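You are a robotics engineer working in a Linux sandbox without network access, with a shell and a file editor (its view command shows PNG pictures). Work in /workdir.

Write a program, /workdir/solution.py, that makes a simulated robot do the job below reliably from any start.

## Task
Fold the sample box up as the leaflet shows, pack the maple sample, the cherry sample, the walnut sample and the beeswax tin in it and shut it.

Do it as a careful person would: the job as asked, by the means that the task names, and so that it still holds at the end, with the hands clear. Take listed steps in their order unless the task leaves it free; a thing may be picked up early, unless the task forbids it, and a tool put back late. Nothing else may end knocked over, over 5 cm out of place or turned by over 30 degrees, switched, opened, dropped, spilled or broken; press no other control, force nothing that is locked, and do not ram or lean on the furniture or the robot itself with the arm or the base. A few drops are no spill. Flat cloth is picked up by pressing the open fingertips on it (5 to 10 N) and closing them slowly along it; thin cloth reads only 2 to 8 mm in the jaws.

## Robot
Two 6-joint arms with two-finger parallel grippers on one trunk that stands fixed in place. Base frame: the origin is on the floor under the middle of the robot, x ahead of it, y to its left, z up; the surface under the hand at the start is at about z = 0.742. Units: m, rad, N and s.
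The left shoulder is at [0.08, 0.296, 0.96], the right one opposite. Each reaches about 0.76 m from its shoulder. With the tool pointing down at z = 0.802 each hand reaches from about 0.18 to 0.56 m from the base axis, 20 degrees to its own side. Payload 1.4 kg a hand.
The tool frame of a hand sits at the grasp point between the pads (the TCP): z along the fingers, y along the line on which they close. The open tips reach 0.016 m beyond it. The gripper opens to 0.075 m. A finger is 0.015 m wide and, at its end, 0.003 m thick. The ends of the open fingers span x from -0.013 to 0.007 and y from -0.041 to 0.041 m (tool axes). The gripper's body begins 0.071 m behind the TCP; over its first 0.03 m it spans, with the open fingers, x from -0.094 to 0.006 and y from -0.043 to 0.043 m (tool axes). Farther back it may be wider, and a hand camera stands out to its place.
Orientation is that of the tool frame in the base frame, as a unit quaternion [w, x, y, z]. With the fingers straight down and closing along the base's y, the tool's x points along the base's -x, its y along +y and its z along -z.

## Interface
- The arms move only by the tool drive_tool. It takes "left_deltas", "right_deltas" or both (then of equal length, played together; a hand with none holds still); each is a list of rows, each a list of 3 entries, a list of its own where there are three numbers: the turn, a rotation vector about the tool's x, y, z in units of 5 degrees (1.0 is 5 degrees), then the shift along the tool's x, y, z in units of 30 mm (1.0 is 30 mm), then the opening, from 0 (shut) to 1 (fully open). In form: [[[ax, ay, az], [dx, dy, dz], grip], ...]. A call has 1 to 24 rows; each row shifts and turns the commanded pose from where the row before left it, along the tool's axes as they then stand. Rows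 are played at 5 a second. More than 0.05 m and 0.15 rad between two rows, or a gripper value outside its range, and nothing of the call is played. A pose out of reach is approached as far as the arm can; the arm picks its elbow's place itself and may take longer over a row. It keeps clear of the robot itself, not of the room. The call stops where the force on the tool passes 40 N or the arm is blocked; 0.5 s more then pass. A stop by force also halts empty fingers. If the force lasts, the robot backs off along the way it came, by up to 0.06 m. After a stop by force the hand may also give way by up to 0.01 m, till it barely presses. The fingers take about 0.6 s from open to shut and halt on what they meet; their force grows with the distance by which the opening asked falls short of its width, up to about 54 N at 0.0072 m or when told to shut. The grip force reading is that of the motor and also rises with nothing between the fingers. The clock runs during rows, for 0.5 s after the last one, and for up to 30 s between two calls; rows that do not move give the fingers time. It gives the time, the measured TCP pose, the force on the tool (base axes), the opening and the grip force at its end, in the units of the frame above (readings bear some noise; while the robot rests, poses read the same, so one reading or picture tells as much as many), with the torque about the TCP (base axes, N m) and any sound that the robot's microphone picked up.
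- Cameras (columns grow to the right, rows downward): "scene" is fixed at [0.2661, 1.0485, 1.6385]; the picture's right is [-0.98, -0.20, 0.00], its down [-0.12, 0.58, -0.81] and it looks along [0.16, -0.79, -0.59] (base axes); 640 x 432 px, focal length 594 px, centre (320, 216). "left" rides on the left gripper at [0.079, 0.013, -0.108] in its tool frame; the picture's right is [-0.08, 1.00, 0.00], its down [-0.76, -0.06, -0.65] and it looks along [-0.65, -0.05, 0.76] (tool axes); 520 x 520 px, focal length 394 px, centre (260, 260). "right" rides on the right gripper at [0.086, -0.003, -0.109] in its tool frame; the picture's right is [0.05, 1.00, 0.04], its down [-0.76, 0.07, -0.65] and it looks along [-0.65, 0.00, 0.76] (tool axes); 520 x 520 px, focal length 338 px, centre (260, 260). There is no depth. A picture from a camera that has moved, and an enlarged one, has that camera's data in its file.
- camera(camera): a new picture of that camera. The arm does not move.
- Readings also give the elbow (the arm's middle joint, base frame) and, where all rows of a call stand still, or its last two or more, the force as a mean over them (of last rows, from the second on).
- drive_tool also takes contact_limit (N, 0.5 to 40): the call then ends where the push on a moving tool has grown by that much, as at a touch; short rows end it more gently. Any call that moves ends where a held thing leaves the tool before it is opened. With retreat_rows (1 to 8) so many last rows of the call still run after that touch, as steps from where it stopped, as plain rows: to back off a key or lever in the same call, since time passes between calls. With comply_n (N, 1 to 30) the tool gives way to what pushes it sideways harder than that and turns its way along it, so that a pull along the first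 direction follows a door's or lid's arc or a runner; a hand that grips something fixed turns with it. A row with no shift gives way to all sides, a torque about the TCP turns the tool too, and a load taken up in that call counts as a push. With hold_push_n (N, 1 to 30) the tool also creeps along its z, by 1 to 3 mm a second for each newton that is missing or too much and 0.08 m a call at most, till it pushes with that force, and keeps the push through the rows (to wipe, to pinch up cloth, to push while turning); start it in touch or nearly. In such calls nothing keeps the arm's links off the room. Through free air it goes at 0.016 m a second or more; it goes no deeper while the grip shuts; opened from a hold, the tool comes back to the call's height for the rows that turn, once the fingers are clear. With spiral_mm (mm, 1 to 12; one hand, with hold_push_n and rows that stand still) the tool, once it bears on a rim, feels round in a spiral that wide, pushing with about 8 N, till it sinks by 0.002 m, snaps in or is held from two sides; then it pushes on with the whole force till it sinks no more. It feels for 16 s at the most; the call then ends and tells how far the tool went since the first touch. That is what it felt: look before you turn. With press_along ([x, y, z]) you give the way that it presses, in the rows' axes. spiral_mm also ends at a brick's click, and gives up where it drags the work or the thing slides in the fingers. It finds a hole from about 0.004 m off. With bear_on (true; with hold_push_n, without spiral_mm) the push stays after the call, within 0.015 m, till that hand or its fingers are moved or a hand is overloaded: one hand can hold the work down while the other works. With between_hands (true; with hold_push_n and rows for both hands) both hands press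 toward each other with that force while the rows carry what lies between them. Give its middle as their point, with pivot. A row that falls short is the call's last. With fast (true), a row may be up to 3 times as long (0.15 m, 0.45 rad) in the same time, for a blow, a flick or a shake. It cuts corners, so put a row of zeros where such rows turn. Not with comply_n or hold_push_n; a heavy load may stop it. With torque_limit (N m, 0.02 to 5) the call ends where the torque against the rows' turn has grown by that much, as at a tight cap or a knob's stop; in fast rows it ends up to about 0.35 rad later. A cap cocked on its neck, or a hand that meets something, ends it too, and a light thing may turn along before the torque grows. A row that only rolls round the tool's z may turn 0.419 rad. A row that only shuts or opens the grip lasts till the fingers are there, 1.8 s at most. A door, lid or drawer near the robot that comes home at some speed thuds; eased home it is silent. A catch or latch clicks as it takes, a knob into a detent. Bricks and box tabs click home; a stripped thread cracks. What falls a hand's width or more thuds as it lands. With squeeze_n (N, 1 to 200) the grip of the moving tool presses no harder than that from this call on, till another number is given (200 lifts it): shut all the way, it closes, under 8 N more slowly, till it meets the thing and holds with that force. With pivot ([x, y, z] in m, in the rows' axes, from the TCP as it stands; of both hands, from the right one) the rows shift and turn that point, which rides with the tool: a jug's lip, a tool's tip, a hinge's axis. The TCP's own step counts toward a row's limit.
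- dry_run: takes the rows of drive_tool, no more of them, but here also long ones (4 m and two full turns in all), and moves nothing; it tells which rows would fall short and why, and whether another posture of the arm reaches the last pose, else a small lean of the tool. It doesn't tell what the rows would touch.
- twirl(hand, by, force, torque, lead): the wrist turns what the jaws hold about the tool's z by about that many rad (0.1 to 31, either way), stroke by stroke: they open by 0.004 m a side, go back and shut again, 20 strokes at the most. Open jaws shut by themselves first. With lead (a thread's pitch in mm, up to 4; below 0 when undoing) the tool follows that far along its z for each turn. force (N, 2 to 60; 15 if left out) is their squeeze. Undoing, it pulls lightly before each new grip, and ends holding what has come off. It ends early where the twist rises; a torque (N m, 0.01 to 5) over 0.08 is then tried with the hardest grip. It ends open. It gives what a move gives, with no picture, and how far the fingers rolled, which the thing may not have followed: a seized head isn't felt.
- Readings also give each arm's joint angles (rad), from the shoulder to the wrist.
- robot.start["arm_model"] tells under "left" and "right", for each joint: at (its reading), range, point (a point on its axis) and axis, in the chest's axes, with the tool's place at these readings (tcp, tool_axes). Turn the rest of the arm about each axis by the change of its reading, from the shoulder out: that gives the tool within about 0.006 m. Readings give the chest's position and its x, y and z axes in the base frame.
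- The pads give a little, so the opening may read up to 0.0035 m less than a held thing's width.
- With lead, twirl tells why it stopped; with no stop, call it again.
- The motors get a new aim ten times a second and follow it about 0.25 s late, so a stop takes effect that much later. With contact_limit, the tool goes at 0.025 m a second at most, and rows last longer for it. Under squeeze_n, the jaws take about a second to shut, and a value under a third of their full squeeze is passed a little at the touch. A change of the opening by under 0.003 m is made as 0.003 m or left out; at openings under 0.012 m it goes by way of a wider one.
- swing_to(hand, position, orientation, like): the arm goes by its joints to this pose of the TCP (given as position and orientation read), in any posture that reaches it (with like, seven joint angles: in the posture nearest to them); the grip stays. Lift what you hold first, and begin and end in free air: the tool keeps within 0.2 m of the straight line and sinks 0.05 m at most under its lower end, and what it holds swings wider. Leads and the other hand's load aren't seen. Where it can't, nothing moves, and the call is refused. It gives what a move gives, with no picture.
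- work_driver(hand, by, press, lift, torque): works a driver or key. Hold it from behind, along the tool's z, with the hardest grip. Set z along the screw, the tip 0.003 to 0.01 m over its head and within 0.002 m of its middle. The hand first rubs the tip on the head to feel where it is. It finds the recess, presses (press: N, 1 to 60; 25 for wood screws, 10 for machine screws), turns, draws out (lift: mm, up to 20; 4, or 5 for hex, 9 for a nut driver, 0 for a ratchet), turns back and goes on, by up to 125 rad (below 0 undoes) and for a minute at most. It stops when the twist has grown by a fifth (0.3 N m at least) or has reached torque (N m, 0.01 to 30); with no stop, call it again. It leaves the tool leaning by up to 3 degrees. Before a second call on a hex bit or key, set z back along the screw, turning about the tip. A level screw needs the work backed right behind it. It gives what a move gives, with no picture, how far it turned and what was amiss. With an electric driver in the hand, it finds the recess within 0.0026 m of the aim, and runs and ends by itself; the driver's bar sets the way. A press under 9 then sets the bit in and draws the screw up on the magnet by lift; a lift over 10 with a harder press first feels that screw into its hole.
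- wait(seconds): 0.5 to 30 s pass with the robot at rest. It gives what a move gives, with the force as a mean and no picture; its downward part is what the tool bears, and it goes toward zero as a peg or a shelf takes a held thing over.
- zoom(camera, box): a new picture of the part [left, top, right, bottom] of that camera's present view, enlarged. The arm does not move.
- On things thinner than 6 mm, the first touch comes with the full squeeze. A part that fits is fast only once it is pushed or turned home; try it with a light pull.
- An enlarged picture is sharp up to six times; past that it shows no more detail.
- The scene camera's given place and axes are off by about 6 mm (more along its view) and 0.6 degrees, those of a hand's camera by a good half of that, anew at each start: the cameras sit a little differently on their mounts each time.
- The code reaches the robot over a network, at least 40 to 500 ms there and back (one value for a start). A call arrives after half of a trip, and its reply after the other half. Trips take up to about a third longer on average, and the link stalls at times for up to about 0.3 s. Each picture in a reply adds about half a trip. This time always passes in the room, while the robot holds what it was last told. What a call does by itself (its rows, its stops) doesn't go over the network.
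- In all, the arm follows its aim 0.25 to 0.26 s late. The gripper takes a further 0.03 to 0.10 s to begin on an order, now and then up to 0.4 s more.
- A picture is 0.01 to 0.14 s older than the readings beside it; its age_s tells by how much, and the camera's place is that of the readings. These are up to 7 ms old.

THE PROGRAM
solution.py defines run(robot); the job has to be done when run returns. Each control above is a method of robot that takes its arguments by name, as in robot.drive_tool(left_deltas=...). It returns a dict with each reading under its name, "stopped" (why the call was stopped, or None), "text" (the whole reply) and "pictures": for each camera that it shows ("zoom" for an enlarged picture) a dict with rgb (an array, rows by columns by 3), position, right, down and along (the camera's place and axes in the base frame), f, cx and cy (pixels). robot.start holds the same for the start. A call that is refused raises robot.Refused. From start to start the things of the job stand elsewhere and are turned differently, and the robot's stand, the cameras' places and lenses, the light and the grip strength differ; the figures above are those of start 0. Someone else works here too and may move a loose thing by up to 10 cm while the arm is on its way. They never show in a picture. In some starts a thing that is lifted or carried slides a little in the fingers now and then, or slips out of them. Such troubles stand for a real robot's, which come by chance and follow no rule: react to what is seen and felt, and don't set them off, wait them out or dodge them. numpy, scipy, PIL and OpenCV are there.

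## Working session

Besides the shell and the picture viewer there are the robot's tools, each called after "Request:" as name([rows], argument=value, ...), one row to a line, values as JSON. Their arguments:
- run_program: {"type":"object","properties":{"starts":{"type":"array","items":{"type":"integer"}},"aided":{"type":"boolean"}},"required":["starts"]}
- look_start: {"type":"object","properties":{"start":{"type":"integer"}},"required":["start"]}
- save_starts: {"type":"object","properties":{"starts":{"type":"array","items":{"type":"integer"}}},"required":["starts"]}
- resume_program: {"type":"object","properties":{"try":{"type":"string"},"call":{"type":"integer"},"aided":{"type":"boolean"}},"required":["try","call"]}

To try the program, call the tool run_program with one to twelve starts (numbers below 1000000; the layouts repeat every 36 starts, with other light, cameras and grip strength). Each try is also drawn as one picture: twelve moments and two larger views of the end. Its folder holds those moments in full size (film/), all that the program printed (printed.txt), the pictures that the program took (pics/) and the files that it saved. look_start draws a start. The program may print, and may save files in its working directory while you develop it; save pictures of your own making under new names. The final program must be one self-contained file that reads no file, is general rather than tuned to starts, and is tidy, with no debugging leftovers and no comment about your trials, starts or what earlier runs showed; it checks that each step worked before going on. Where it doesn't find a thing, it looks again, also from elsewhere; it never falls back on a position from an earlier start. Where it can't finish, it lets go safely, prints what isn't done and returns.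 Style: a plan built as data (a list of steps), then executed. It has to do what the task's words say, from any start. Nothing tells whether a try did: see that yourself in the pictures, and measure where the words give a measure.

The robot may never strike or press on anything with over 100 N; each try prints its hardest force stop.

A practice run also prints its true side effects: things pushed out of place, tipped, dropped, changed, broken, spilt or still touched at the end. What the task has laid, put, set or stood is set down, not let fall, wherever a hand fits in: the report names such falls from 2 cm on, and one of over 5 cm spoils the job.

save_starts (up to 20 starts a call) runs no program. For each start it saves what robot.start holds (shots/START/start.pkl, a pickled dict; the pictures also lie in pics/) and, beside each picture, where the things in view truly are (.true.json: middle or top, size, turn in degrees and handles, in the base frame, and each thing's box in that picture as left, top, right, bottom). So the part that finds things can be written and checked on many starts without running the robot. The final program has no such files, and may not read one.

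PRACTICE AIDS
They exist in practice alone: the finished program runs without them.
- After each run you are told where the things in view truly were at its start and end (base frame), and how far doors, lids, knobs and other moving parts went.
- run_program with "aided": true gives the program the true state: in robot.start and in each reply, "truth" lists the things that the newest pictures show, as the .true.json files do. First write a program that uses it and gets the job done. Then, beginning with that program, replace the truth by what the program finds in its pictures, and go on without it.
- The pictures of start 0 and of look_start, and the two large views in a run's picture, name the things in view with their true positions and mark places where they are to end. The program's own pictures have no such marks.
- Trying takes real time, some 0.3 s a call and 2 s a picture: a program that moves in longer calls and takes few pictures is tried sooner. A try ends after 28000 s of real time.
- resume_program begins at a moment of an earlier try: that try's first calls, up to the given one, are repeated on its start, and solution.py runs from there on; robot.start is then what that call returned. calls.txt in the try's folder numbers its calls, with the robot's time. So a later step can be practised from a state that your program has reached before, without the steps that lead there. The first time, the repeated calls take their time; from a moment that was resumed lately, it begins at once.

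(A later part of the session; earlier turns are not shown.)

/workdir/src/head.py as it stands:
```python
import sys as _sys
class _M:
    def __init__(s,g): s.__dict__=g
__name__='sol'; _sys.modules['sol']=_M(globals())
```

```bash
cd /workdir && cat src/survey.py src/fold.py
```

```text
    # ------------------------------------------------------------ learning the arms' errors

    def survey_postures(self, hand, blank, count):
        """Postures, as unlike each other and the earlier ones as may be, from which a hand sees much of the blank."""
        arm, random = self.rig.arms[hand], np.random.default_rng(1)
        points, other = apply(blank, outline_samples()[0]), Balls(self.rig.balls(other_hand(hand)))
        view = View(self.rig.robot.start["pictures"][hand], hand)
        view.hidden = hand_outline(view, arm.mount, 0)
        found = []
        for _ in range(12000):
            q = random.uniform((-0.5, -0.2, 0.35, -0.2, 0.7, -1.9), (1.4, 1.45, 2.4, 1.5, 2.4, 1.9))
            T = arm.chain.forward(q)
            if not 0.08 < T[2, 3] - self.table < 0.18 or np.linalg.norm(T[:2, 3] - points.mean(axis=0)[:2]) > 0.28:
                continue
            seen = points[view.shows(view.pixels(points, T @ arm.mount))]
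            if len(seen) > 170 and np.linalg.svd(seen - seen.mean(axis=0), compute_uv=False)[1] > 0.07 * len(seen) ** 0.5:
                balls = arm_balls(arm, q, 0)
                if (min(thing.clearance(balls) for thing in TRUNK) > 0.01
                        and min(thing.clearance(balls) for thing in self.leaflet + self.low_things()[:1] + [other]) > 0.06):
                    found.append(q)
        earlier = [arm.aim] + [view.joints for view, *_ in self.survey.sightings if view.camera == hand]
        rest, order = [], [arm.aim]
        for _ in range(min(count, len(found))):
            rest.append(found[np.argmax(cdist(found, earlier + rest, w=vec(3, 3, 2, 2, 3, 0.5)).min(axis=1))])
        while rest:
            order.append(rest.pop(np.argmin(cdist(rest, order[-1:]))))
        print('candidates', len(found)) #D
        return order[1:]

    def sight(self, view):
        """Adds a picture of the flat blank to the survey."""
        blank = self.survey.blanks[-1]
        heading = np.degrees(np.arctan2(blank[1, 0], blank[0, 0]))
        guess, _ = match_blank([view], blank[2, 3], apply(blank, (0, 0.07, 0)), 0.06, heading + np.arange(-10, 11, 2))
        found = fit_blank(view, guess)
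        if found:
            d = difference(blank, view.place @ found[0]); print(view.camera[0], (d[:3]*1000).round(), np.degrees(d[3:]), end='; ') #D
            self.survey.add(view, found)
            self.survey.solve()
            self.table = self.survey.blanks[-1][2, 3] - CARD / 2
        else: print('no fit', view.camera) #D
        return bool(found)

    def tour(self, hand, count):
        for q in self.survey_postures(hand, self.survey.blanks[-1], count):
            self.travel(hand, q, [Block(np.eye(4), (0.1, -2, 0), (2, 2, self.table + 0.035))])
            self.sight(self.rig.look(hand))
        self.park(hand)

    def calibrate(self):
        rig = self.rig
        views = [rig.scene] + [View(rig.robot.start["pictures"][hand], hand) for hand in HANDS]
        blank, _ = match_blank(views, self.table, (0.45, 0), 0.3, range(0, 360, 4))
        self.survey = Survey(rig, blank)
        for hand in HANDS:
            self.park(hand)
        self.sight(rig.look_scene(apply(blank, outline_samples()[0] * 1.15)))
        for hand in HANDS:
            arm = rig.arms[hand]
            place = apply(self.survey.blanks[-1], (0, 0.05, 0.085))
            way = unit((place - arm.chain.points[0]) * (1, 1, 0))
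            q, miss = arm.solve(pose(tool_axes(-EZ, -way), place - way * 0.07), vec(0.6, 0.5, 1.4, 1, 1.57, 0))
            self.travel(hand, q)
            rig.move({hand: Goal(rig.aim(hand), opening=0.075)}, rest=2)
            opened = rig.look(hand)
            rig.move({hand: Goal(rig.aim(hand), opening=0.0)}, rest=2)
            shut = rig.look(hand)
            tips = find_fingertips(opened, shut, arm.mount)
            self.survey.fingertips[hand] = (opened, opened.gap - shut.gap, tips)
            self.sight(shut)
            self.tour(hand, 7)
        self.carton = Carton(self.survey.blanks[-1])

    def recalibrate(self):
        self.survey.blanks.append(self.carton.place)
        for hand in HANDS:
            self.park(hand)
        self.sight(self.rig.look_scene(self.carton.corners()))
        for hand in HANDS:
            self.tour(hand, 7)
        self.carton.place = self.survey.blanks[-1]


# ---------------------------------------------------------------- folding

ROLLED = ("front wall", "wall top", "inner wall")


def springback(angle):
    """By how many degrees a crease opens again after it was bent that far."""
    return min(angle, 0.42 * angle + 6)


class Crease:
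    """The crease of a panel that starts flat on the table, at the place where it is worked."""

    DEPTH = 0.014

    def __init__(self, carton, name, spot):
        panel, T = carton.panels[name], carton.place
        self.name, self.width = name, np.ptp(panel.corners @ panel.axis)
        self.length = max(np.max((carton.panels[other].corners - panel.crease) @ panel.out) for other in carton.carried_by(name))
        self.out, self.axis = T[:3, :3] @ panel.out, T[:3, :3] @ panel.axis
        self.origin = apply(T, panel.crease)
        self.origin += self.axis * (self.axis @ (carton.at(*spot, 0) - self.origin))

    def radial(self, angle):
        return cosd(angle) * self.out + sind(angle) * EZ

    def normal(self, angle):
        return self.radial(angle + 90)

    def finger(self, R, gap):
        """The tip of the outer finger's pad in the tool frame; of the inner one for a negative gap."""
        return TIP + np.sign(R[:, 1] @ self.out) * gap / 2 * EY

    def pinched(self, R, roll, gap):
        """The pose with the inner fingertip on the card just behind the crease."""
        point = self.origin - 0.010 * self.out + (CARD / 2 + 0.005 * abs(R[2, 0])) * EZ
        return tip_at(turn(self.axis, roll) @ R, point, self.finger(R, -gap))

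    def pushed(self, angle, moment):
        """Where an upright finger's tip is that holds the panel at an angle, and the force that it needs."""
        corner = self.origin + self.length * self.radial(angle) - CARD / 2 * self.normal(angle)
        if angle > 90:
            return corner - self.DEPTH * self.radial(angle), moment / (self.length - self.DEPTH) * self.normal(angle)
        way = self.normal(max(angle, 80))
        return corner - min(self.DEPTH, self.length * sind(angle)) * EZ, moment / self.length * way / (way @ self.normal(angle))

    def angle_at(self, point):
        """The angle at which the panel is held by an upright finger with its tip at this point."""
        run, rise = (point - self.origin) @ self.out, (point - self.origin)[2]
        if run > CARD / 2:
            return np.degrees(np.arccos(min(1, (run - CARD / 2) / self.length)))
        return np.degrees(np.arctan2(-run, rise) + np.arcsin(CARD / 2 / max(np.hypot(run, rise), CARD))) + 90


class Job(Bench):
    stiffness = 0.026

    def hand(self, role):
        """The hand at the box's "front" or the one at its "lid"."""
        return HANDS[(role == "lid") == (self.carton.near > 0)]

    def slide_blank(self, target):
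        """Drags the flat blank to a place with the fingertips of both hands."""
        carton, rig = self.carton, self.rig
        for _ in range(4):
            middle = pose(None, (0, 0.07, 0))
            miss = difference(carton.place @ middle, target @ middle)
            print('slide miss', miss[:2]*1000, np.degrees(miss[5:])) #D
            if np.linalg.norm(miss[:2]) < 0.015 and abs(miss[5]) < 0.06:
                return
            motions = [blend(carton.place @ middle, target @ middle, share) @ inverse(carton.place @ middle)
                       for share in np.linspace(0, 1.08, 7)]
            ways, avoid = {}, []
            for role, lidward in (("front", -20), ("lid", 200)):
                hand, spot = self.hand(role), carton.at(0, lidward, 1.5)
                track = [apply(motion, spot) for motion in motions]
                options = [(cost, [tip_at(R, p) for p in (spot + 0.03 * EZ, spot, track[3], track[-1], track[-1] + 0.06 * EZ)], R)
                           for cost, R in self.leanings(hand, spot)]
                postures, poses, R = self.choose(hand, options, avoid=avoid, still=2)
                avoid = [self.swept(hand, postures, 0)]
                self.travel(hand, postures[0])
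                pull = 6.5 * (track[-1] - spot) / max(0.008, np.linalg.norm(track[-1] - spot))
                ways[hand] = [Goal(poses[1], -15 * EZ, TIP)] + [Goal(tip_at(R, p), pull - 15 * EZ, TIP) for p in track[1:]]
            rig.move({hand: [Goal(way[0].pose)] + way for hand, way in ways.items()}, speed=0.03)
            for _ in range(3):
                lags = {hand: (apply(way[-1].pose, TIP) - apply(rig.tool(hand), TIP)) * (1, 1, 0) for hand, way in ways.items()}
                print('    lags', [l*1000 for l in lags.values()]) #D
                if np.abs(list(lags.values())).max() < 0.005:
                    break
                rig.move({hand: Goal(pose(None, np.clip(lag, -0.02, 0.02)) @ rig.aim(hand), rig.arms[hand].load[:3], TIP)
                          for hand, lag in lags.items()}, speed=0.03)
            stand = {hand: rig.tool(hand) for hand in HANDS}
            rig.move({hand: [Goal(T, -10 * EZ, TIP), Goal(T), Goal(raised(T, 0.05), rows=3)] for hand, T in stand.items()})
            self.park(self.hand("lid"))
            self.viewpoint(self.hand("front"), apply(target, (0, 0.04, 0)), carton.way(1, -1, 0))
            carton.place = target.copy()
            self.watch(self.hand("front"), reach=0.045)
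        raise Failure("the blank doesn't slide to its place")

    def straddles(self, crease):
        """(Cost, orientation) of a hand whose jaws close across a crease."""
        for side in (1, -1):
            for lean in range(-40, 41, 10):
                yield abs(lean) / 2, turn(crease.out, lean) @ tool_axes(-EZ, side * crease.axis)

    def pry(self, hand, R, crease):
        """Starts a flat panel upward: pinches it between its edge and a fingertip behind the crease, and rolls the hand."""
        rig, wide = self.rig, crease.length + 0.019

        def goal(roll, gap, force=None, **more):
            force = force or np.interp(roll, (15, 35), (24, 16))
            return Goal(crease.pinched(R, roll, gap), -force * EZ - max(0, roll) / 10 * crease.out, crease.finger(R, -gap), **more)

        rig.move({hand: [Goal(raised(goal(-3, wide).pose, height)) for height in (0.02, -0.003)] + [goal(-3, wide, 12)]}, speed=0.05)
        s1(self, hand, crease.finger(R, -wide), 'down') #D
        try:
            rig.move({hand: [goal(-3, wide, 12, opening=0), goal(-3, wide - 0.008, 12, rows=8)]}, squeeze_n=7.9)
            gap = min(rig.gap(hand), crease.length + 0.012)
            if gap > crease.length - 0.002:
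                way = [goal(-3, gap, 12, opening=gap - 0.003), goal(-3, gap - 0.002)]
                way += [goal(roll, gap - 0.003, rows=3) for roll in (3, 8, 13, 18)] + [goal(20, gap - 0.005, opening=gap - 0.0062)]
                rig.move({hand: way + [goal(roll, gap - 0.006, rows=2) for roll in (25, 30, 35)]}, squeeze_n=200)
                print('     pry', gap, mm(self, apply(rig.tool(hand), crease.finger(R, -rig.gap(hand)))), rig.gap(hand), rig.reply[hand+'_gripper_force'], [true_angle(self, n) for n in self.carton.carried_by(crease.name)]) #D
            rig.move({hand: Goal(rig.aim(hand), -5 * EZ, crease.finger(R, -wide), opening=wide)}, squeeze_n=200)
        except Halt:
            print('     pry slipped') #D
            self.set_gap(hand, wide)
        rig.move({hand: [Goal(raised(rig.aim(hand), 0.003)), Goal(raised(crease.pinched(R, 0, wide), 0.065), rows=3)]}, rest=1)

    def sweep(self, hand, R, crease, peak):
        """Pushes a raised panel over to an angle with the pad of one finger, and eases it back."""
        rig, start = self.rig, self.carton.angles[crease.name]
        wide, lift = max(0.035, crease.length * cosd(start) + 0.019), 0.005 * abs(R[2, 0]) * EZ

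        def goal(angle, share=1.0, extra=0.0):
            gap = np.interp(angle, (start, max(80, start + 1)), (wide, 0.035))
            point, force = crease.pushed(angle, self.stiffness * crease.width * springback(max(angle, 90)))
            tip = crease.finger(R, gap)
            return Goal(tip_at(R, point + lift, tip), share * force + extra * unit(force), tip, gap)

        first = goal(start, 0)
        beside = pose(None, 0.007 * crease.out) @ first.pose
        rig.move({hand: [Goal(raised(beside, 0.03), opening=first.opening), Goal(beside), first]}, speed=0.06)
        angle, extra = start, 0.0
        if start < 60:
            rig.move({hand: [goal(angle) for angle in np.linspace(start, 60, 7)]}, speed=0.02)
            angle = 60
            s1(self, hand, crease.finger(R, rig.gap(hand)), '60') #D
        for _ in range(14):
            aim = min(angle + 10, peak)
            rig.move({hand: goal(aim, min(1, (aim - start) / springback(aim)), extra)}, speed=0.02)
            tip = apply(rig.tool(hand), crease.finger(R, rig.gap(hand))) - lift
            angle = crease.angle_at(tip)
            if 0: print('     %.0f is %.0f r %.0f' % (aim, angle, 1000 * np.linalg.norm(np.cross(tip - crease.origin, crease.axis))), 'ff', dirn(self, rig.arms[hand].load[:3]), 'push', dirn(self, rig.push(hand, crease.finger(R, 0.035))), true_angle(self, crease.name)) #D
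            if angle > min(peak - 1.5, aim + 18, 165):
                break
            extra = np.clip(extra + np.interp(angle, (100, 140), (0.1, 0.3)) * (aim - angle), -2, 12)
        if peak > 165:
            angle = peak
            rig.move({hand: goal(peak, 1, 12)}, speed=0.02, rest=3); s1(self, hand, crease.finger(R, 0.035))
        peek(self, hand, 'peak') #D
        rest = angle - springback(angle)
        back = [goal(step, max(0, 0.7 * (step - rest) / (angle - rest))) for step in np.linspace(angle, rest - 12, 8)]
        rig.move({hand: back + [Goal(raised(back[-1].pose, 0.045))]}, speed=0.05)
        self.carton.angles[crease.name] = rest

    def fold(self, role, name, spot, holds, peak, least):
        hand, crease = self.hand(role), Crease(self.carton, name, spot)
        wide = crease.length + 0.019
        options = [(cost, [raised(crease.pinched(R, 0, wide), 0.065), crease.pinched(R, -3, wide), crease.pinched(R, 35, wide)]
                    + [tip_at(R, crease.pushed(angle, 0)[0], crease.finger(R, 0.035)) for angle in (80, peak)], R)
                   for cost, R in self.straddles(crease)]
        self.let_go(hand)
        postures, _, R = self.choose(hand, options, wide, but=self.carton.carried_by(name))
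        self.hold(other_hand(hand), [self.carton.at(*(*spot, 1.5)[:3]) for spot in holds], [self.swept(hand, postures, wide)])
        self.travel(hand, postures[0])
        self.watch(hand, reach=0.006)
        for _ in range(6):
            crease = Crease(self.carton, name, spot)
            if self.carton.angles[name] < 8:
                self.set_gap(hand, wide)
                self.pry(hand, R, crease)
                self.watch(hand, {name: (0, 40)}, reach=0.006)
            else:
                self.sweep(hand, R, crease, peak)
                self.rig.move({hand: Goal(raised(crease.pinched(R, 0, wide), 0.085))}, rest=1)
                self.watch(hand, {name: (10, 120), **{ear: (-55, 5) for ear in self.carton.carried_by(name)[1:]}})
            if self.carton.angles[name] >= least:
                return

    def on_ear(self, name, angle, facing, lean):
        """The pose of a hand that has an ear between its jaws."""
        ear = self.carton.panels[name]
        up = self.carton.panels[ear.parent].out
        R = turn(ear.axis, max(0, -angle)) @ tool_axes(-up, facing * ear.out) @ turn(EY, lean)
        return (self.carton.frames({name: angle, ear.parent: 92})[name]
                @ tip_at(R, ear.crease + (0.041 + 0.003 * facing) * ear.out + 0.045 * up, vec(-0.007, 0, -0.002)))

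    def tuck(self, role, name, holds, peak=160, least=75):
        """Twists an ear inward between the jaws, so far that it stays at about a right angle."""
        hand, rig, carton = self.hand(role), self.rig, self.carton
        side, start, options = carton.panels[name].parent, carton.angles[name], []
        for facing, first, last in itertools.product((1, -1), range(-30, 31, 15), range(-30, 31, 15)):
            def grasp(angle, facing=facing, leans=(first, last)):
                return self.on_ear(name, angle, facing, np.interp(angle, (0, 150), leans))
            poses = [raised(grasp(start), 0.05)] + [grasp(angle) for angle in np.linspace(start, peak + 3, 5)] + [raised(grasp(85), 0.05)]
            options.append(((abs(first) + abs(last) + abs(first - last)) / 6, poses, grasp))
        self.let_go(hand)
        if isinstance(holds[0], str):
            self.clasp(other_hand(hand), holds[0], holds[1:], [Balls(np.array([[*carton.at(0, 60, 150), 0.08]]))])
            postures, _, grasp = self.choose(hand, options, 0.026, but=[name, side], avoid=[Balls(rig.balls(other_hand(hand)))])
        else:
            postures, _, grasp = self.choose(hand, options, 0.026, but=[name, side])
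            self.hold(other_hand(hand), [carton.at(*spot, 1.5) for spot in holds], [self.swept(hand, postures, 0.026)])
        self.set_gap(hand, 0.04)
        self.travel(hand, postures[0])
        self.watch(hand, reach=0.006)
        for _ in range(3):
            first, start, rest = grasp(carton.angles[name]), max(carton.angles[name], 0), peak - 4 - springback(peak)
            rig.move({hand: [Goal(raised(first, 0.04)), Goal(first), Goal(grasp(start), opening=0.02), Goal(grasp(start), opening=0.005, rows=3)]}, speed=0.06)
            rig.move({hand: [Goal(grasp(angle)) for angle in np.linspace(start, peak, 12)]}, speed=0.04, rest=1)
            s1(self, hand); print('      ', np.degrees(difference(rig.aim(hand), rig.tool(hand))[3:]), angles(rig.robot)) #D
            rig.move({hand: [Goal(grasp(angle), opening=gap) for angle, gap in np.linspace((peak - 5, 0.013), (rest, 0.03), 6)]
                      + [Goal(raised(grasp(rest), 0.05))]}, speed=0.06, rest=1)
            carton.angles[name] = rest
            self.watch(hand, {side: (55, 100), name: (0, 130)})
            if carton.angles[name] >= least:
                return
            peak = min(peak + least + 8 - carton.angles[name], 170)

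    def rolling(self, R, angles, gap):
        """The goal for the leading finger that holds the front wall, its top and the inner wall at these angles."""
        carton, depth, total = self.carton, 0.019, sum(angles)
        frames, inward = carton.frames(dict(zip(ROLLED, angles))), carton.way(0, 1, 0)
        T = frames["inner wall"]
        contact = apply(T, (0, -0.1873 + depth * np.interp(total, (100, 120), (0, 1)), -CARD / 2))
        tip = contact - np.interp(total, (100, 120), (1, 0)) * (min(depth, contact[2] - self.table) * EZ + 0.27 * depth * inward) - 0.003 * inward
        force = np.interp(angles[0], (15, 60), (3.8, 2.6)) * inward + np.interp(angles[0], (0, 30, 85), (1, 0, -1.5)) * EZ
        point = TIP + np.sign(R[:, 1] @ inward) * gap / 2 * EY
        return Goal(tip_at(R, tip + 0.005 * abs(R[2, 0]) * EZ, point), force, point, gap)

    def roll_front(self):
        hand, rig, carton = self.hand("front"), self.rig, self.carton
        crease = Crease(carton, "wall top", (0, 0))
        wide = crease.length + 0.019
        options = [(cost, [raised(crease.pinched(R, 0, wide), 0.065), crease.pinched(R, -3, wide), crease.pinched(R, 35, wide)]
                    + [self.rolling(R, angles, 0.045).pose for angles in ((45, 40, 5), (90, 60, 10), (90, 90, 80))], R)
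                   for cost, R in self.straddles(crease)]
        self.let_go(hand)
        postures, _, R = self.choose(hand, options, wide, but=ROLLED)
        self.hold(other_hand(hand), [carton.at(0, v, 1.5) for v in (40, 55)], [self.swept(hand, postures, 0.045)])
        self.travel(hand, postures[0])
        self.watch(hand, reach=0.006)
        for _ in range(4):
            self.set_gap(hand, wide)
            self.pry(hand, R, Crease(carton, "wall top", (0, 0)))
            carton.angles["wall top"] = 10
            self.watch(hand, {"inner wall": (-10, 30)}, reach=0.006)
            if carton.angles["inner wall"] > 4:
                break
        self.R = R; checkpoint(self, 'pried') #D
        self.roll(hand, R)

    def roll(self, hand, R):
        """Pushes the front wall up by the inner wall's edge, and goes on over the ears and down."""
        rig, carton, inward = self.rig, self.carton, self.carton.way(0, 1, 0)

        def finger(gap):
            return TIP + np.sign(R[:, 1] @ inward) * gap / 2 * EY

        def reached():
            return carton.measure(apply(rig.tool(hand), finger(rig.gap(hand))) - 0.005 * abs(R[2, 0]) * EZ)[1:]

        def goal(lidward, up, push, press, gap=0.066):
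            point = carton.at(0, lidward, up) + 0.005 * abs(R[2, 0]) * EZ
            return Goal(tip_at(R, point, finger(gap)), push * inward - press * EZ, finger(gap), gap)

        def tell(tag): print('    ', tag, reached(), 'g%.1f' % (rig.gap(hand) * 1000), dirn(self, rig.push(hand, finger(rig.gap(hand)))), angles(rig.robot)) #D
        start = vec(*(carton.angles[name] for name in ROLLED))
        first = pose(None, carton.way(0, -0.007, 0)) @ self.rolling(R, start, 0.012).pose
        rig.move({hand: [Goal(raised(first, 0.03), opening=0.012), Goal(first)]}, speed=0.06)
        top, inner = max(40, start[1] + 12), start[2] + 11
        stages = [(*start, 0.012), (start[0] + 6, start[1] + 12, inner - 5, 0.012), (max(35, start[0] + 10), top, inner, 0.03), (85, top + 10, inner, 0.06)]
        rig.move({hand: [self.rolling(R, values[:3], values[3]) for a, b in zip(stages, stages[1:]) for values in np.linspace(a, b, 5)[1:]]}, speed=0.025)
        tell('up') #D
        for press in (8, 8, 12, 15):
            for g in (goal(-51, 64, 1.5, 3.5), goal(-48, 54, 1.5, 5), goal(-48, 42, 1.5, press)):
                rig.move({hand: g}, speed=0.025)
                tell('') #D
            if reached()[1] < 46:
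                break
            rig.move({hand: goal(-54, 72, 2, 2)}, speed=0.025)
            tell('ease') #D
        rig.move({hand: [goal(-50, 38, 0, 6, 0.04), goal(-57, 30, 0, 5, 0.027), goal(-57, 10, 0, 4, 0.027)]}, speed=0.025)
        tell('down') #D
        rig.clicks = 0
        shut = goal(-73, 14, 2, 0, 0.01)
        shut.opening = 0
        rig.move({hand: shut}, speed=0.025, rest=5, squeeze_n=40)
        rig.move({hand: shut}, rest=3, squeeze_n=200)
        tell('shut') #D
        T = rig.tool(hand)
        tilted = about(apply(T, TIP), turn(np.cross(EZ, inward), 9)) @ T
        rig.move({hand: [Goal(T, -18 * EZ), Goal(tilted, -18 * EZ, rows=5), Goal(T, rows=5), Goal(T, opening=0.035, rows=3),
                         Goal(raised(T, 0.055))]}, speed=0.06)
        self.set_gap(hand, 0)
        top = tip_at(R, carton.at(0, -75, 54))
        rig.move({hand: [Goal(top), Goal(top, -27 * EZ, TIP), Goal(top, -27 * EZ, TIP, rows=2), Goal(top), Goal(raised(top, 0.05))]}, speed=0.06)
        tell('locked %d' % rig.clicks) #D

    def lidding(self, wall, lid, depth, share=1.0, nearer=0):
        """The goal for the finger that holds back wall and lid at these angles, its tip that far past the lid's edge."""
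        carton, front, angle = self.carton, self.carton.way(0, -1, 0), wall + lid
        T = carton.frames({"back wall": wall, "lid": lid})["lid"]
        edge = 0.328 if carton.angles["flap"] < 45 else 0.2855
        R = turn(np.cross(front, EZ), 30) @ tool_axes(-EZ, carton.way(1, 0, 0))
        gap = np.interp(angle, (90, 120), (0.066, 0.045))
        tip = apply(T, (carton.near * nearer, edge, -CARD / 2)) + depth / 1000 * (R[:, 2] if angle < 60 else -T[:3, 1])
        rise = np.interp(angle, (30, 60, 100, 130, 180), (45, 30, -10, -50, -80))
        point = TIP - np.sign(R[:, 1] @ front) * gap / 2 * EY
        return Goal(tip_at(R, tip, point), share * 1.2 * (cosd(rise) * front + sind(rise) * EZ), point, gap)
```

```bash
cd /workdir && cat src/dev.py tools/lib.py; cat exp/a1.py; ls exp tools; cat exp/a5.py
```

```text
import copy, pickle, time, os, traceback
np.set_printoptions(precision=1,suppress=True,linewidth=200)
class Spy:
    """Logs every call."""
    def __init__(s,robot):
        s.robot=robot; s.start=robot.start; s.Refused=robot.Refused; s.log=[]; s.n=0; s.tag=''; s.last=robot.start; s.truth={}; s.job=None
    def __getattr__(s,name):
        f=getattr(s.robot,name)
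        def call(**kw):
            s.n+=1
            r=f(**kw)
            if 'clock' in r:
                if r.get('truth'): s.truth={t['name'].replace('sample box ',''):t for t in r['truth']}
                s.last=r; s.log.append(dict(kind='move',n=s.n,tag=s.tag,grip={h:a.grip for h,a in s.job.rig.arms.items()} if s.job else None,load={h:a.load for h,a in s.job.rig.arms.items()} if s.job else None,sent={h:a.sent.copy() for h,a in s.job.rig.arms.items()} if s.job else None,aim={h:a.aim.copy() for h,a in s.job.rig.arms.items()} if s.job else None,r={k:v for k,v in r.items() if k not in('pictures','truth')}))
                extra=[l for l in r['text'].split('\n') if not l.startswith(('left_','right_','clock','chest','left joints','right joints','stops so far'))]
                if extra: print('   [%d]'%s.n,' | '.join(extra)[:300])
            for k,p in (r.get('pictures') or {}).items():
                if r.get('truth'): s.truth={t['name'].replace('sample box ',''):t for t in r['truth']}
                s.log.append(dict(kind='pic',n=s.n,cam=kw.get('camera',k),tag=s.tag,pic=p,truth=s.truth,r={k:v for k,v in s.last.items() if k not in('pictures','truth')}))
            return r
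        return call
def angles(spy):
    T=spy.truth; b=T.get('sample box')
    return ' '.join('%s=%g'%(''.join(w[0] for w in n.split()) if n!='lid' else 'lid',t['now']) for n,t in sorted(T.items()) if 'now' in t and abs(t['now'])>1.5)+(' box %s %s tilt %s'%(b['centre'],b['yaw'],b['tilt']) if b else '')
def checkpoint(job,name):
    spy=job.rig.robot; job.rig.robot=None
    pickle.dump((job,spy.n,spy.start),open('ck_%s.pkl'%name,'wb')); job.rig.robot=spy
    print('CHECKPOINT',name,'call',spy.n,'clock',spy.last['clock'])
def restore(spy,path,later=None):
    import glob
    job,n,start=pickle.load(open(glob.glob('/workdir/runs/'+path.replace('/','*/ck_')+'.pkl')[0],'rb'))
    job.rig.robot=spy; job.rig.reply=spy.start if 'clock' in spy.start else job.rig.reply; spy.last=job.rig.reply; spy.start=start; spy.n=n; spy.job=job
    for k,v in Job(type('R',(),dict(start=start))).__dict__.items(): job.__dict__.setdefault(k,v)
    if job.carton: job.carton.__dict__.setdefault('locked',set())
    if later:
        r,n=later.split(':'); spy.n=int(n); e=[e for e in pickle.load(open(glob.glob('/workdir/runs/'+r+'*/log.pkl')[0],'rb'))['log'] if e['kind']=='move' and e['n']<=int(n)][-1]
        job.rig.reply=spy.last=e['r']
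        for h,a in job.rig.arms.items(): a.sent=e['sent'][h]; a.aim=e['aim'][h]; a.grip=e.get('grip',{}).get(h,min(1,e['r'][h+'_finger_gap']/.075)); a.load=e.get('load',{}).get(h,np.zeros(6))
    return job
def run(robot):
    spy=Spy(robot)
    try: main(spy)
    except Exception: traceback.print_exc(file=_sys.stdout)
    finally:
        pickle.dump(dict(start=spy.start,log=spy.log),open('log.pkl','wb'))
        print(' '*2400)


def tname(c,n):
    n=n.replace('near','right' if c.near>0 else 'left').replace('far','left' if c.near>0 else 'right')
    return n.replace('wing','lid wing').replace('flap','lid flap')
def short(n): return ''.join(w[0] for w in n.split()) if ' ' in n and 'wing' not in n else n.replace('ear ','').replace('ar ','')
def report(job,views,before,unsure,reach,tally):
    spy=job.rig.robot; c=job.carton; T={}
    for e in [e for e in spy.log if e['kind']=='pic'][-len(views):]: T.update(e['truth'])
    spy.log.append(dict(kind='watch',n=spy.n,before=before,after=copy.deepcopy(c),places=[v.place for v in views],hidden=[np.packbits(v.hidden) for v in views],unsure=unsure,reach=reach,truth=T))
    out=[]
    for n,a in c.angles.items():
        t=T.get(tname(c,n),{}).get('now')
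        if n in (unsure or {}) or (t is not None and abs(t-a)>3): out.append('%s=%.0f(%s)[%d/%d]'%(short(n),a,t,*tally[n]))
    d=difference(before[0].place,c.place); b=T.get('sample box')
    print('  [%d] watch'%spy.n,' '.join(out),'fit %d/%d'%tuple(sum(tally.values())),'moved',(d[:2]*1000).round(),'%.1f'%np.degrees(d[5]),*(('err',((c.place[:3,3]-b['centre'])*1000).round(),'tilt',b['tilt']) if b else ()))
def peek(job,cam='scene',tag=''):
    spy=job.rig.robot; spy.tag=tag
    if cam=='scene': c=job.carton.corners(); job.rig.look_scene(np.vstack([c,c+0.05*EZ]))
    else: spy.camera(camera=cam)
    spy.tag=''; print(f'  [{spy.n}] {tag}:',angles(spy))
def mm(job,p): return (apply(inverse(job.carton.place),p)*1000*(job.carton.near,1,1)).round(1)
def dirn(job,f): return (job.carton.place[:3,:3].T@f*(job.carton.near,1,1)).round(1)
def s1(job,h,tip=None,tag=''):
    rig=job.rig; tip=TIP if tip is None else tip
    print('   ',tag,h[0],'aim',mm(job,apply(rig.aim(h),tip)),'is',mm(job,apply(rig.tool(h),tip)),'F',dirn(job,rig.reply[h+'_force']),'push',dirn(job,rig.push(h,tip)),'g%.1f'%(rig.gap(h)*1000))
def true_angle(job,n): return job.rig.robot.truth.get(tname(job.carton,n),{}).get('now')
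import pickle,glob,json,time,sys
_name=__name__; exec(open('/workdir/src/head.py').read())
_src=''.join(open(f'/workdir/src/{_f}').read() for _f in open('/workdir/src/ORDER').read().split()); open('/tmp/all.py','w').write(_src); exec(compile(_src,'/tmp/all.py','exec'))
sys.modules['sol']=sys.modules['__main__']
np.set_printoptions(precision=2,suppress=True,linewidth=200)
def truth_of(s):
    T={}
    for c in ['scene','left','right']:
        for t in json.load(open(f'/workdir/shots/{s}/pics/000_{c}.true.json'))['things']: T[t['name']]=t
    return T
class Fake:
    def __init__(s,start): s.start=start
def start_of(s): return pickle.load(open(f'/workdir/shots/{s}/start.pkl','rb'))
class Kinematic:
    """Stand-in robot: perfect tracking, no pictures."""
    Refused=RuntimeError
    def __init__(s,start,last=None):
        s.start=start; s.r=dict(last or start); s.ch={h:Chain(start,h) for h in HANDS}; s.T={h:read_pose(s.r,h) for h in HANDS}; s.q={h:read_joints(s.r,h) for h in HANDS}; s.trace=[]
    def drive_tool(s,**kw):
        r=dict(s.r); n=0
        for h in HANDS:
            for a,d,g in kw.get(h+'_deltas',[]):
                a=np.radians(5)*np.array(a); d=0.03*np.array(d); assert np.linalg.norm(a)<=0.15 and np.linalg.norm(d)<=0.05,(a,d)
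                s.T[h]=s.T[h]@pose(rot(a),d); s.q[h],e=s.ch[h].solve(s.T[h],s.q[h]); r[h+'_finger_gap']=g*0.075
                n=len(kw[h+'_deltas'])
            r[h+'_position']=s.T[h][:3,3]; r[h+'_orientation']=np.roll(Rotation.from_matrix(s.T[h][:3,:3]).as_quat(),1); r[h+'_joint angles']=np.insert(s.q[h],2,0); r[h+'_mean force']=[0,0,0]
        r['clock']+=n*0.2+0.8; s.r=r; return r
from PIL import Image, ImageDraw
def tname(c,n):
    n=n.replace('near','right' if c.near>0 else 'left').replace('far','left' if c.near>0 else 'right')
    return n.replace('wing','lid wing').replace('flap','lid flap')
def overlay(c,v,sc=1.0,txt=''):
    im=Image.fromarray(v.rgb.astype(np.uint8)); im=im.resize((int(im.width*sc),int(im.height*sc)),Image.LANCZOS); d=ImageDraw.Draw(im)
    e=c.edges(v,c.frames(),c.panels)
    for p,s in zip((e[2]+.5)*sc-.5,e[5]): d.rectangle([p[0]-.5,p[1]-.5,p[0]+.6,p[1]+.6],fill=(0,255,0) if s else (0,255,255))
    d.text((3,3),txt,fill='yellow'); return im
def montage(ims,cols,path='/tmp/m.png'):
    w=max(i.width for i in ims);h=max(i.height for i in ims); M=Image.new('RGB',(w*cols,h*((len(ims)+cols-1)//cols)))
    for k,i in enumerate(ims): M.paste(i,((k%cols)*w,(k//cols)*h))
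    M.save(path)
import copy
def rundir(r): return sorted(glob.glob('/workdir/runs/%s*'%('' if r=='last' else r)),key=lambda p:int(p.split('/')[-1].split('_')[0]))[-1]
def load_log(r): return pickle.load(open(rundir(r)+'/log.pkl','rb'))['log']
def load_job(p): r,n=p.split('/'); j,n,st=pickle.load(open(rundir(r)+'/ck_%s.pkl'%n,'rb')); j.rig.robot=Fake(st); j.__dict__.update({**Job(Fake(st)).__dict__,**j.__dict__}); return j
def mm(job,p): return (apply(inverse(job.carton.place),p)*1000*(job.carton.near,1,1)).round(1)
def dirn(job,f): return (job.carton.place[:3,:3].T@f*(job.carton.near,1,1)).round(1)
def explain(job,hand,poses,gap=0.0,but=(),avoid=(),fingers=6):
    arm=job.rig.arms[hand]; ps=job.postures(hand,poses)
    if ps is None: return 'out of reach'
    B=[arm_balls(arm,q,gap) for q in ps]; names=['table']+[n for n in job.carton.panels if n not in but]+list(job.items)
    low={n:min(t.clearance(b[fingers:]) for b in B) for n,t in zip(names,job.low_things(but))}; n=min(low,key=low.get)
    return 'lim %.1f high %.0f avoid %.0f low %s %.0f q3 %.0f'%(min(min(np.min((q-arm.chain.low)/SAFE_FROM_LOW),np.min((arm.chain.high-q)/SAFE_FROM_HIGH)) for q in ps),1000*min(t.clearance(b) for t in TRUNK+job.leaflet for b in B),1000*min([t.clearance(b) for t in avoid for b in B]+[1]),n,1000*low[n],np.degrees(min(q[2] for q in ps)))
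def main(spy):
    job=spy.job=Job(spy); job.calibrate(); checkpoint(job,'cal')
    job.slide_blank(pose(turn(EZ,180),(0.40,0.07,job.carton.place[2,3]))); checkpoint(job,'slid')
    job.recalibrate(); checkpoint(job,'ready')
    job.fold('front','near side',(0,-30),[(0,40),(-40,60),(0,110)],145); checkpoint(job,'ns')
    job.fold('front','far side',(0,-40),[(0,40),(20,60),(0,110)],145); checkpoint(job,'fs')
exp:
a1.py
a2.py
a3.py
a4.py
a5.py
e1.py
e2.py
e3.py
e4.py
e5.py
e6.py
e7.py
e8.py

tools:
calfit.py
dry.py
edges.pkl
edges.py
lib.py
mont.py
show.py
watch.py
def main(spy):
    job=restore(spy,'069/raised'); c=job.carton; rig=job.rig; h='right'
    L=lambda w,l,d,s=1.0: job.lidding(w,l,d,s,0.0)
    P=lambda: TIP+np.sign(L(0,0,0).pose[:3,1]@c.way(0,1,0))*rig.gap(h)/2*EY
    def go(*stages,n=3,pic=False):
        for a,b in zip(stages,stages[1:]):
            rig.move({h:[L(*v) for v in np.linspace(a,b,n+1)[1:]]},speed=0.04); s1(job,h,P(),str(b)); print('      ',angles(spy))
            if pic: peek(job,'scene','up')
    c.angles['back wall']=28; c.angles['lid']=19
    rig.move({h:[Goal(pose(None,c.way(0,0.04,0.03))@rig.aim(h))]})
    job.watch(h,{'back wall':(10,50),'lid':(0,40)})
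    job.clasp('left','near side',[(96.5,-35)],[Balls(np.array([[*c.at(0, 60, 150), 0.08]]))])
    job.watch(h); checkpoint(job,'clasped')
    w,l=c.angles['back wall'],c.angles['lid']
    rig.move({h:[Goal(pose(None,c.way(0,0.02,0))@L(w,l,30).pose),L(w,l,30,0)]},speed=0.06)
    go((w,l,30),(50,30,30),(70,36,30),(88,42,30),(90,52,30),pic=True); checkpoint(job,'half')
    T=rig.tool('left'); rig.move({'left':[Goal(T,opening=0.016),Goal(T,rows=3),Goal(T@pose(None,-0.08*EZ))]},squeeze_n=200); job.clasping.clear()
    job.travel('left',vec(-0.9,-0.7,2.2,1.2,1.57,0))
    go((90,52,30),(90,65,30),(90,75,30),(90,82,30),(90,90,30),pic=True)
    rig.move({h:[L(90,90,30,8)]},speed=0.03,rest=3); peek(job,'scene','up')
    rig.move({h:[L(90,90,30,0),Goal(raised(L(90,90,30).pose,0.03))]},speed=0.03,rest=3); peek(job,'scene','up')
```

View /workdir/start0/pics/000_scene.png

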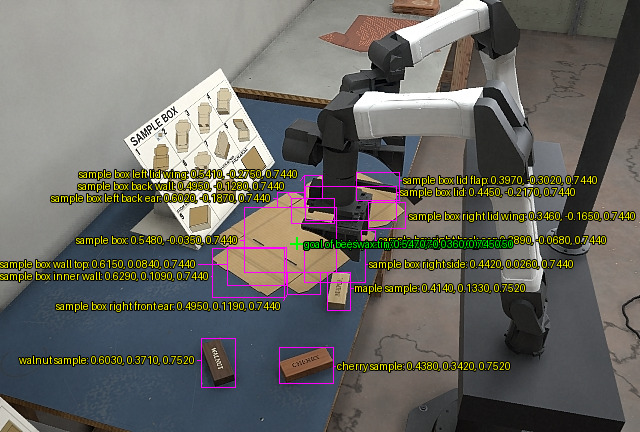

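```bash
cd /workdir && ls pics runs | head -120; cat tools/edges.py; cat out; cat tools/show.py; python3 -c "
import json
d=json.load(open('shots/12/pics/000_scene.true.json'))
for t in d['things']: print(t)
print([k for k in d])
"; df -h /workdir | tail -1; du -sh runs
```

```text
pics:

runs:
003_start2
004_start2
005_start2
006_start2
007_start2
008_start2
009_start2
010_start2
011_start2
012_start2
013_start2
014_start2
015_start2
016_start2
017_start2
018_start2
019_start2
020_start2
021_start2
022_start2
023_start2
024_start2
025_start2
026_start2
027_start2
028_start2
029_start2
030_start2
031_start2
032_start12
033_start12
034_start12
035_start12
036_start12
037_start12
038_start12
039_start12
040_start12
041_start12
042_start12
043_start12
044_start12
045_start12
046_start12
047_start12
048_start12
049_start12
050_start12
051_start12
052_start12
053_start12
054_start12
055_start12
056_start12
057_start12
058_start12
059_start12
060_start12
061_start12
062_start12
063_start12
064_start12
065_start12
066_start12
067_start12
068_start12
069_start12
070_start12
exec(open('/workdir/tools/lib.py').read())
from PIL import Image, ImageDraw
xs=np.arange(0.1,1.0,0.004); ys=np.arange(-0.7,0.7,0.004)
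X,Y=np.meshgrid(xs,ys,indexing='ij')
tiles=[]; out={}
for s in range(36):
    st=start_of(s); T=truth_of(s); b=T['sample box']; z=b['foot_top_z'][0]
    B=pose(turn(EZ,b['yaw']),b['centre']); G=np.stack([X,Y,np.full_like(X,z)],-1)
    pts,nr=outline_samples(); ring=apply(B,pts+nr*0.02)
    tot=np.zeros(X.shape,bool); front=np.zeros(X.shape,bool)
    for c in ('scene','left','right'):
        v=View(st['pictures'][c],c)
        if c!='scene': v.hidden=hand_outline(v,inverse(read_pose(st,c))@v.place,0.075)
        px=v.pixels(ring); col=sample(v.smooth,px); w=sample(v.warmth,px); ok=v.shows(px)&(w<-0.04)
        if ok.sum()<5: continue
        ch=lambda c:(c+5)/(c+5).sum(-1,keepdims=True)
        ref=np.median(ch(col[ok]),0); px=v.pixels(G); img=sample(v.smooth,px)
        m=(np.linalg.norm(ch(img)-ref,axis=-1)<0.55*np.linalg.norm(ref-1/3))&v.shows(px)
        m=cv2.morphologyEx(m.astype(np.uint8),cv2.MORPH_OPEN,np.ones((3,3)))>0
        tot|=m
        if c=='scene': base=img.copy()
    inside=np.zeros(X.shape,np.uint8); o=apply(B,np.c_[OUTLINE,0*OUTLINE[:,0]]); cv2.fillPoly(inside,[np.int32(np.c_[(o[:,1]+.7)/.004,(o[:,0]-.1)/.004])],1)
    n,lab=cv2.connectedComponents((tot|(cv2.dilate(inside,np.ones((5,5)))>0)).astype(np.uint8)); tot&=lab==lab[inside>0][0]
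    first=np.array([(ys[j],xs[np.argmax(tot[:,j])]) for j in range(len(ys)) if tot[:,j].any()])
    best=max(((np.sum(np.abs(first[:,1]-k*first[:,0]-c)<0.005),k,c) for k in np.arange(-.4,.4,.01) for c in np.arange(.11,.45,.002)))
    out[s]=best[1:]
    near=o[np.argmin(o[:,0]-best[1]*o[:,1])]
    print(s,'edge x@0 %.3f slope %.0f n=%d'%(best[2],np.degrees(np.arctan(best[1])),best[0]),'box',b['centre'][:2],b['yaw'],end=' | ' if s%2==0 else '\n')
    base[tot]=base[tot]*.5+(0,110,0); base[inside>0]=(200,150,80)
    im=Image.fromarray(np.uint8(np.clip(base,0,255))[::-1,::-1]); d=ImageDraw.Draw(im); P=lambda x,y:((.7-y)/.004,(1-x)/.004)
    d.line([P(best[2]+best[1]*y,y) for y in(-.7,.7)],fill='red'); d.text((2,2),str(s),fill='yellow')
    for x in (.44,.62): d.line([P(x,.2),P(x,-.2)],fill='white')
    for k,t in T.items():
        if k.endswith(('sample','tin')): x,y=P(*t['centre'][:2]); d.ellipse([x-6,y-6,x+6,y+6],outline='magenta')
    tiles.append(im.resize((315,202)))
pickle.dump(out,open('tools/edges.pkl','wb'))
M=Image.new('RGB',(315*6,202*6))
for k,t in enumerate(tiles): M.paste(t,(k%6*315,k//6*202))
M.save('/tmp/m.png')
#!/bin/bash
date; d=$(ls -d /workdir/runs/* | sort -V | tail -1); echo $d; cut -c1-${2:-220} $d/printed.txt | head -n -1 | tail -${1:-80}
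import sys,pickle,glob,re
from PIL import Image, ImageDraw
# usage: show.py run tagregex cols scale [slice]
run=sorted(glob.glob(f'/workdir/runs/{sys.argv[1]}*'))[-1] if sys.argv[1]!='last' else sorted(glob.glob('/workdir/runs/*'),key=lambda p:int(p.split('/')[-1].split('_')[0]))[-1]
_a=sys.argv; exec(open('/workdir/tools/lib.py').read())
L=pickle.load(open(run+'/log.pkl','rb'))['log']
P=[e for e in L if e['kind']=='pic']
sel=[(i,e) for i,e in enumerate(P) if re.search(sys.argv[2],e['cam']+':'+e['tag'])]
if len(sys.argv)>5: sel=eval('sel['+sys.argv[5]+']')
cols=int(sys.argv[3]);sc=float(sys.argv[4])
ims=[Image.fromarray(e['pic']['rgb']) for i,e in sel]
ims=[i.resize((int(i.width*sc),int(i.height*sc)),Image.LANCZOS) for i in ims]
w=max(i.width for i in ims);h=max(i.height for i in ims)
M=Image.new('RGB',(w*cols,h*((len(ims)+cols-1)//cols)));d=ImageDraw.Draw(M)
for k,i in enumerate(ims):
    M.paste(i,((k%cols)*w,(k//cols)*h)); d.text(((k%cols)*w+3,(k//cols)*h+3),f"{sel[k][0]} {sel[k][1]['tag']}",fill=(255,255,0))
M.save('/tmp/m.png'); print(run,len(ims),M.size)
{'name': 'sample box', 'centre': [0.47, 0.077, 0.736], 'size': [0.193, 0.163, 0.003], 'yaw': -169.0, 'tilt': 0, 'foot_top_z': [0.734, 0.737], 'box': [285, 198, 358, 243]}
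{'name': 'maple sample', 'centre': [0.347, 0.424, 0.743], 'size': [0.096, 0.038, 0.018], 'yaw': 20.0, 'tilt': 0, 'foot_top_z': [0.734, 0.752], 'box': [291, 303, 329, 321]}
{'name': 'sample box inside', 'top': [0.47, 0.075, 0.737], 'size': [0.166, 0.126], 'yaw': -169.0}
{'name': 'cherry sample', 'centre': [0.718, 0.369, 0.743], 'size': [0.096, 0.038, 0.018], 'yaw': -112.0, 'tilt': 0, 'foot_top_z': [0.734, 0.752], 'box': [183, 242, 219, 269]}
{'name': 'walnut sample', 'centre': [0.46, 0.465, 0.743], 'size': [0.096, 0.038, 0.018], 'yaw': 63.0, 'tilt': 0, 'foot_top_z': [0.734, 0.752], 'box': [245, 294, 284, 324]}
{'name': 'beeswax tin', 'centre': [0.41, -0.308, 0.743], 'size': [0.049, 0.049, 0.018], 'yaw': -160.0, 'tilt': 0, 'foot_top_z': [0.734, 0.752], 'box': [377, 150, 392, 162]}
{'name': 'sample box right front ear', 'centre': [0.33, 0.159, 0.736], 'handles': [[0.33, 0.182, 0.736]], 'moves': 'turns', 'axis': [0.98, 0.19, 0.0], 'pivot': [0.335, 0.13, 0.736], 'now': -0.0, 'shut_open': [90.0, 0.0], 'box': [345, 242, 365, 259]}
{'name': 'sample box right back ear', 'centre': [0.37, -0.051, 0.736], 'handles': [[0.379, -0.072, 0.736]], 'moves': 'turns', 'axis': [-0.98, -0.19, 0.0], 'pivot': [0.364, -0.023, 0.736], 'now': 0.0, 'shut_open': [90.0, 0.0], 'box': [360, 197, 376, 211]}
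{'name': 'sample box right side', 'centre': [0.35, 0.054, 0.736], 'moves': 'turns', 'axis': [-0.19, 0.98, 0.0], 'pivot': [0.375, 0.058, 0.736], 'now': 0.0, 'shut_open': [90.0, 0.0], 'box': [348, 208, 374, 245]}
{'name': 'sample box inner wall', 'centre': [0.439, 0.238, 0.736], 'handles': [[0.436, 0.255, 0.736]], 'moves': 'turns', 'axis': [0.98, 0.19, 0.0], 'pivot': [0.444, 0.213, 0.736], 'now': -0.0, 'shut_open': [90.0, 0.0], 'box': [277, 245, 343, 269]}
{'name': 'sample box wall top', 'centre': [0.444, 0.21, 0.736], 'moves': 'turns', 'axis': [0.98, 0.19, 0.0], 'pivot': [0.445, 0.207, 0.736], 'now': -0.0, 'shut_open': [90.0, 0.0], 'box': [281, 244, 343, 256]}
{'name': 'sample box front wall', 'centre': [0.45, 0.182, 0.736], 'moves': 'turns', 'axis': [0.98, 0.19, 0.0], 'pivot': [0.455, 0.157, 0.736], 'now': -0.0, 'shut_open': [90.0, 0.0], 'box': [280, 232, 348, 256]}
{'name': 'sample box right lid wing', 'centre': [0.4, -0.153, 0.736], 'handles': [[0.388, -0.168, 0.736]], 'moves': 'turns', 'axis': [-0.19, 0.98, 0.0], 'pivot': [0.419, -0.146, 0.736], 'now': 0.0, 'shut_open': [90.0, 0.0], 'box': [365, 175, 379, 196]}
{'name': 'sample box back wall', 'centre': [0.49, -0.029, 0.736], 'moves': 'turns', 'axis': [-0.98, -0.19, 0.0], 'pivot': [0.485, -0.004, 0.736], 'now': -0.0, 'shut_open': [90.0, 0.0], 'box': [300, 188, 360, 208]}
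{'name': 'sample box lid', 'centre': [0.509, -0.129, 0.736], 'moves': 'turns', 'axis': [-0.98, -0.19, 0.0], 'pivot': [0.495, -0.054, 0.736], 'now': 0.0, 'shut_open': [90.0, 0.0], 'box': [305, 161, 337, 192]}
{'name': 'sample box left front ear', 'centre': [0.57, 0.205, 0.736], 'handles': [[0.555, 0.225, 0.736]], 'moves': 'turns', 'axis': [0.98, 0.19, 0.0], 'pivot': [0.576, 0.176, 0.736], 'now': -0.0, 'shut_open': [90.0, 0.0], 'box': [266, 229, 284, 245]}
['time_s', 'things']
/dev/vda        252G   18G   64G  22% /
16G	runs
```

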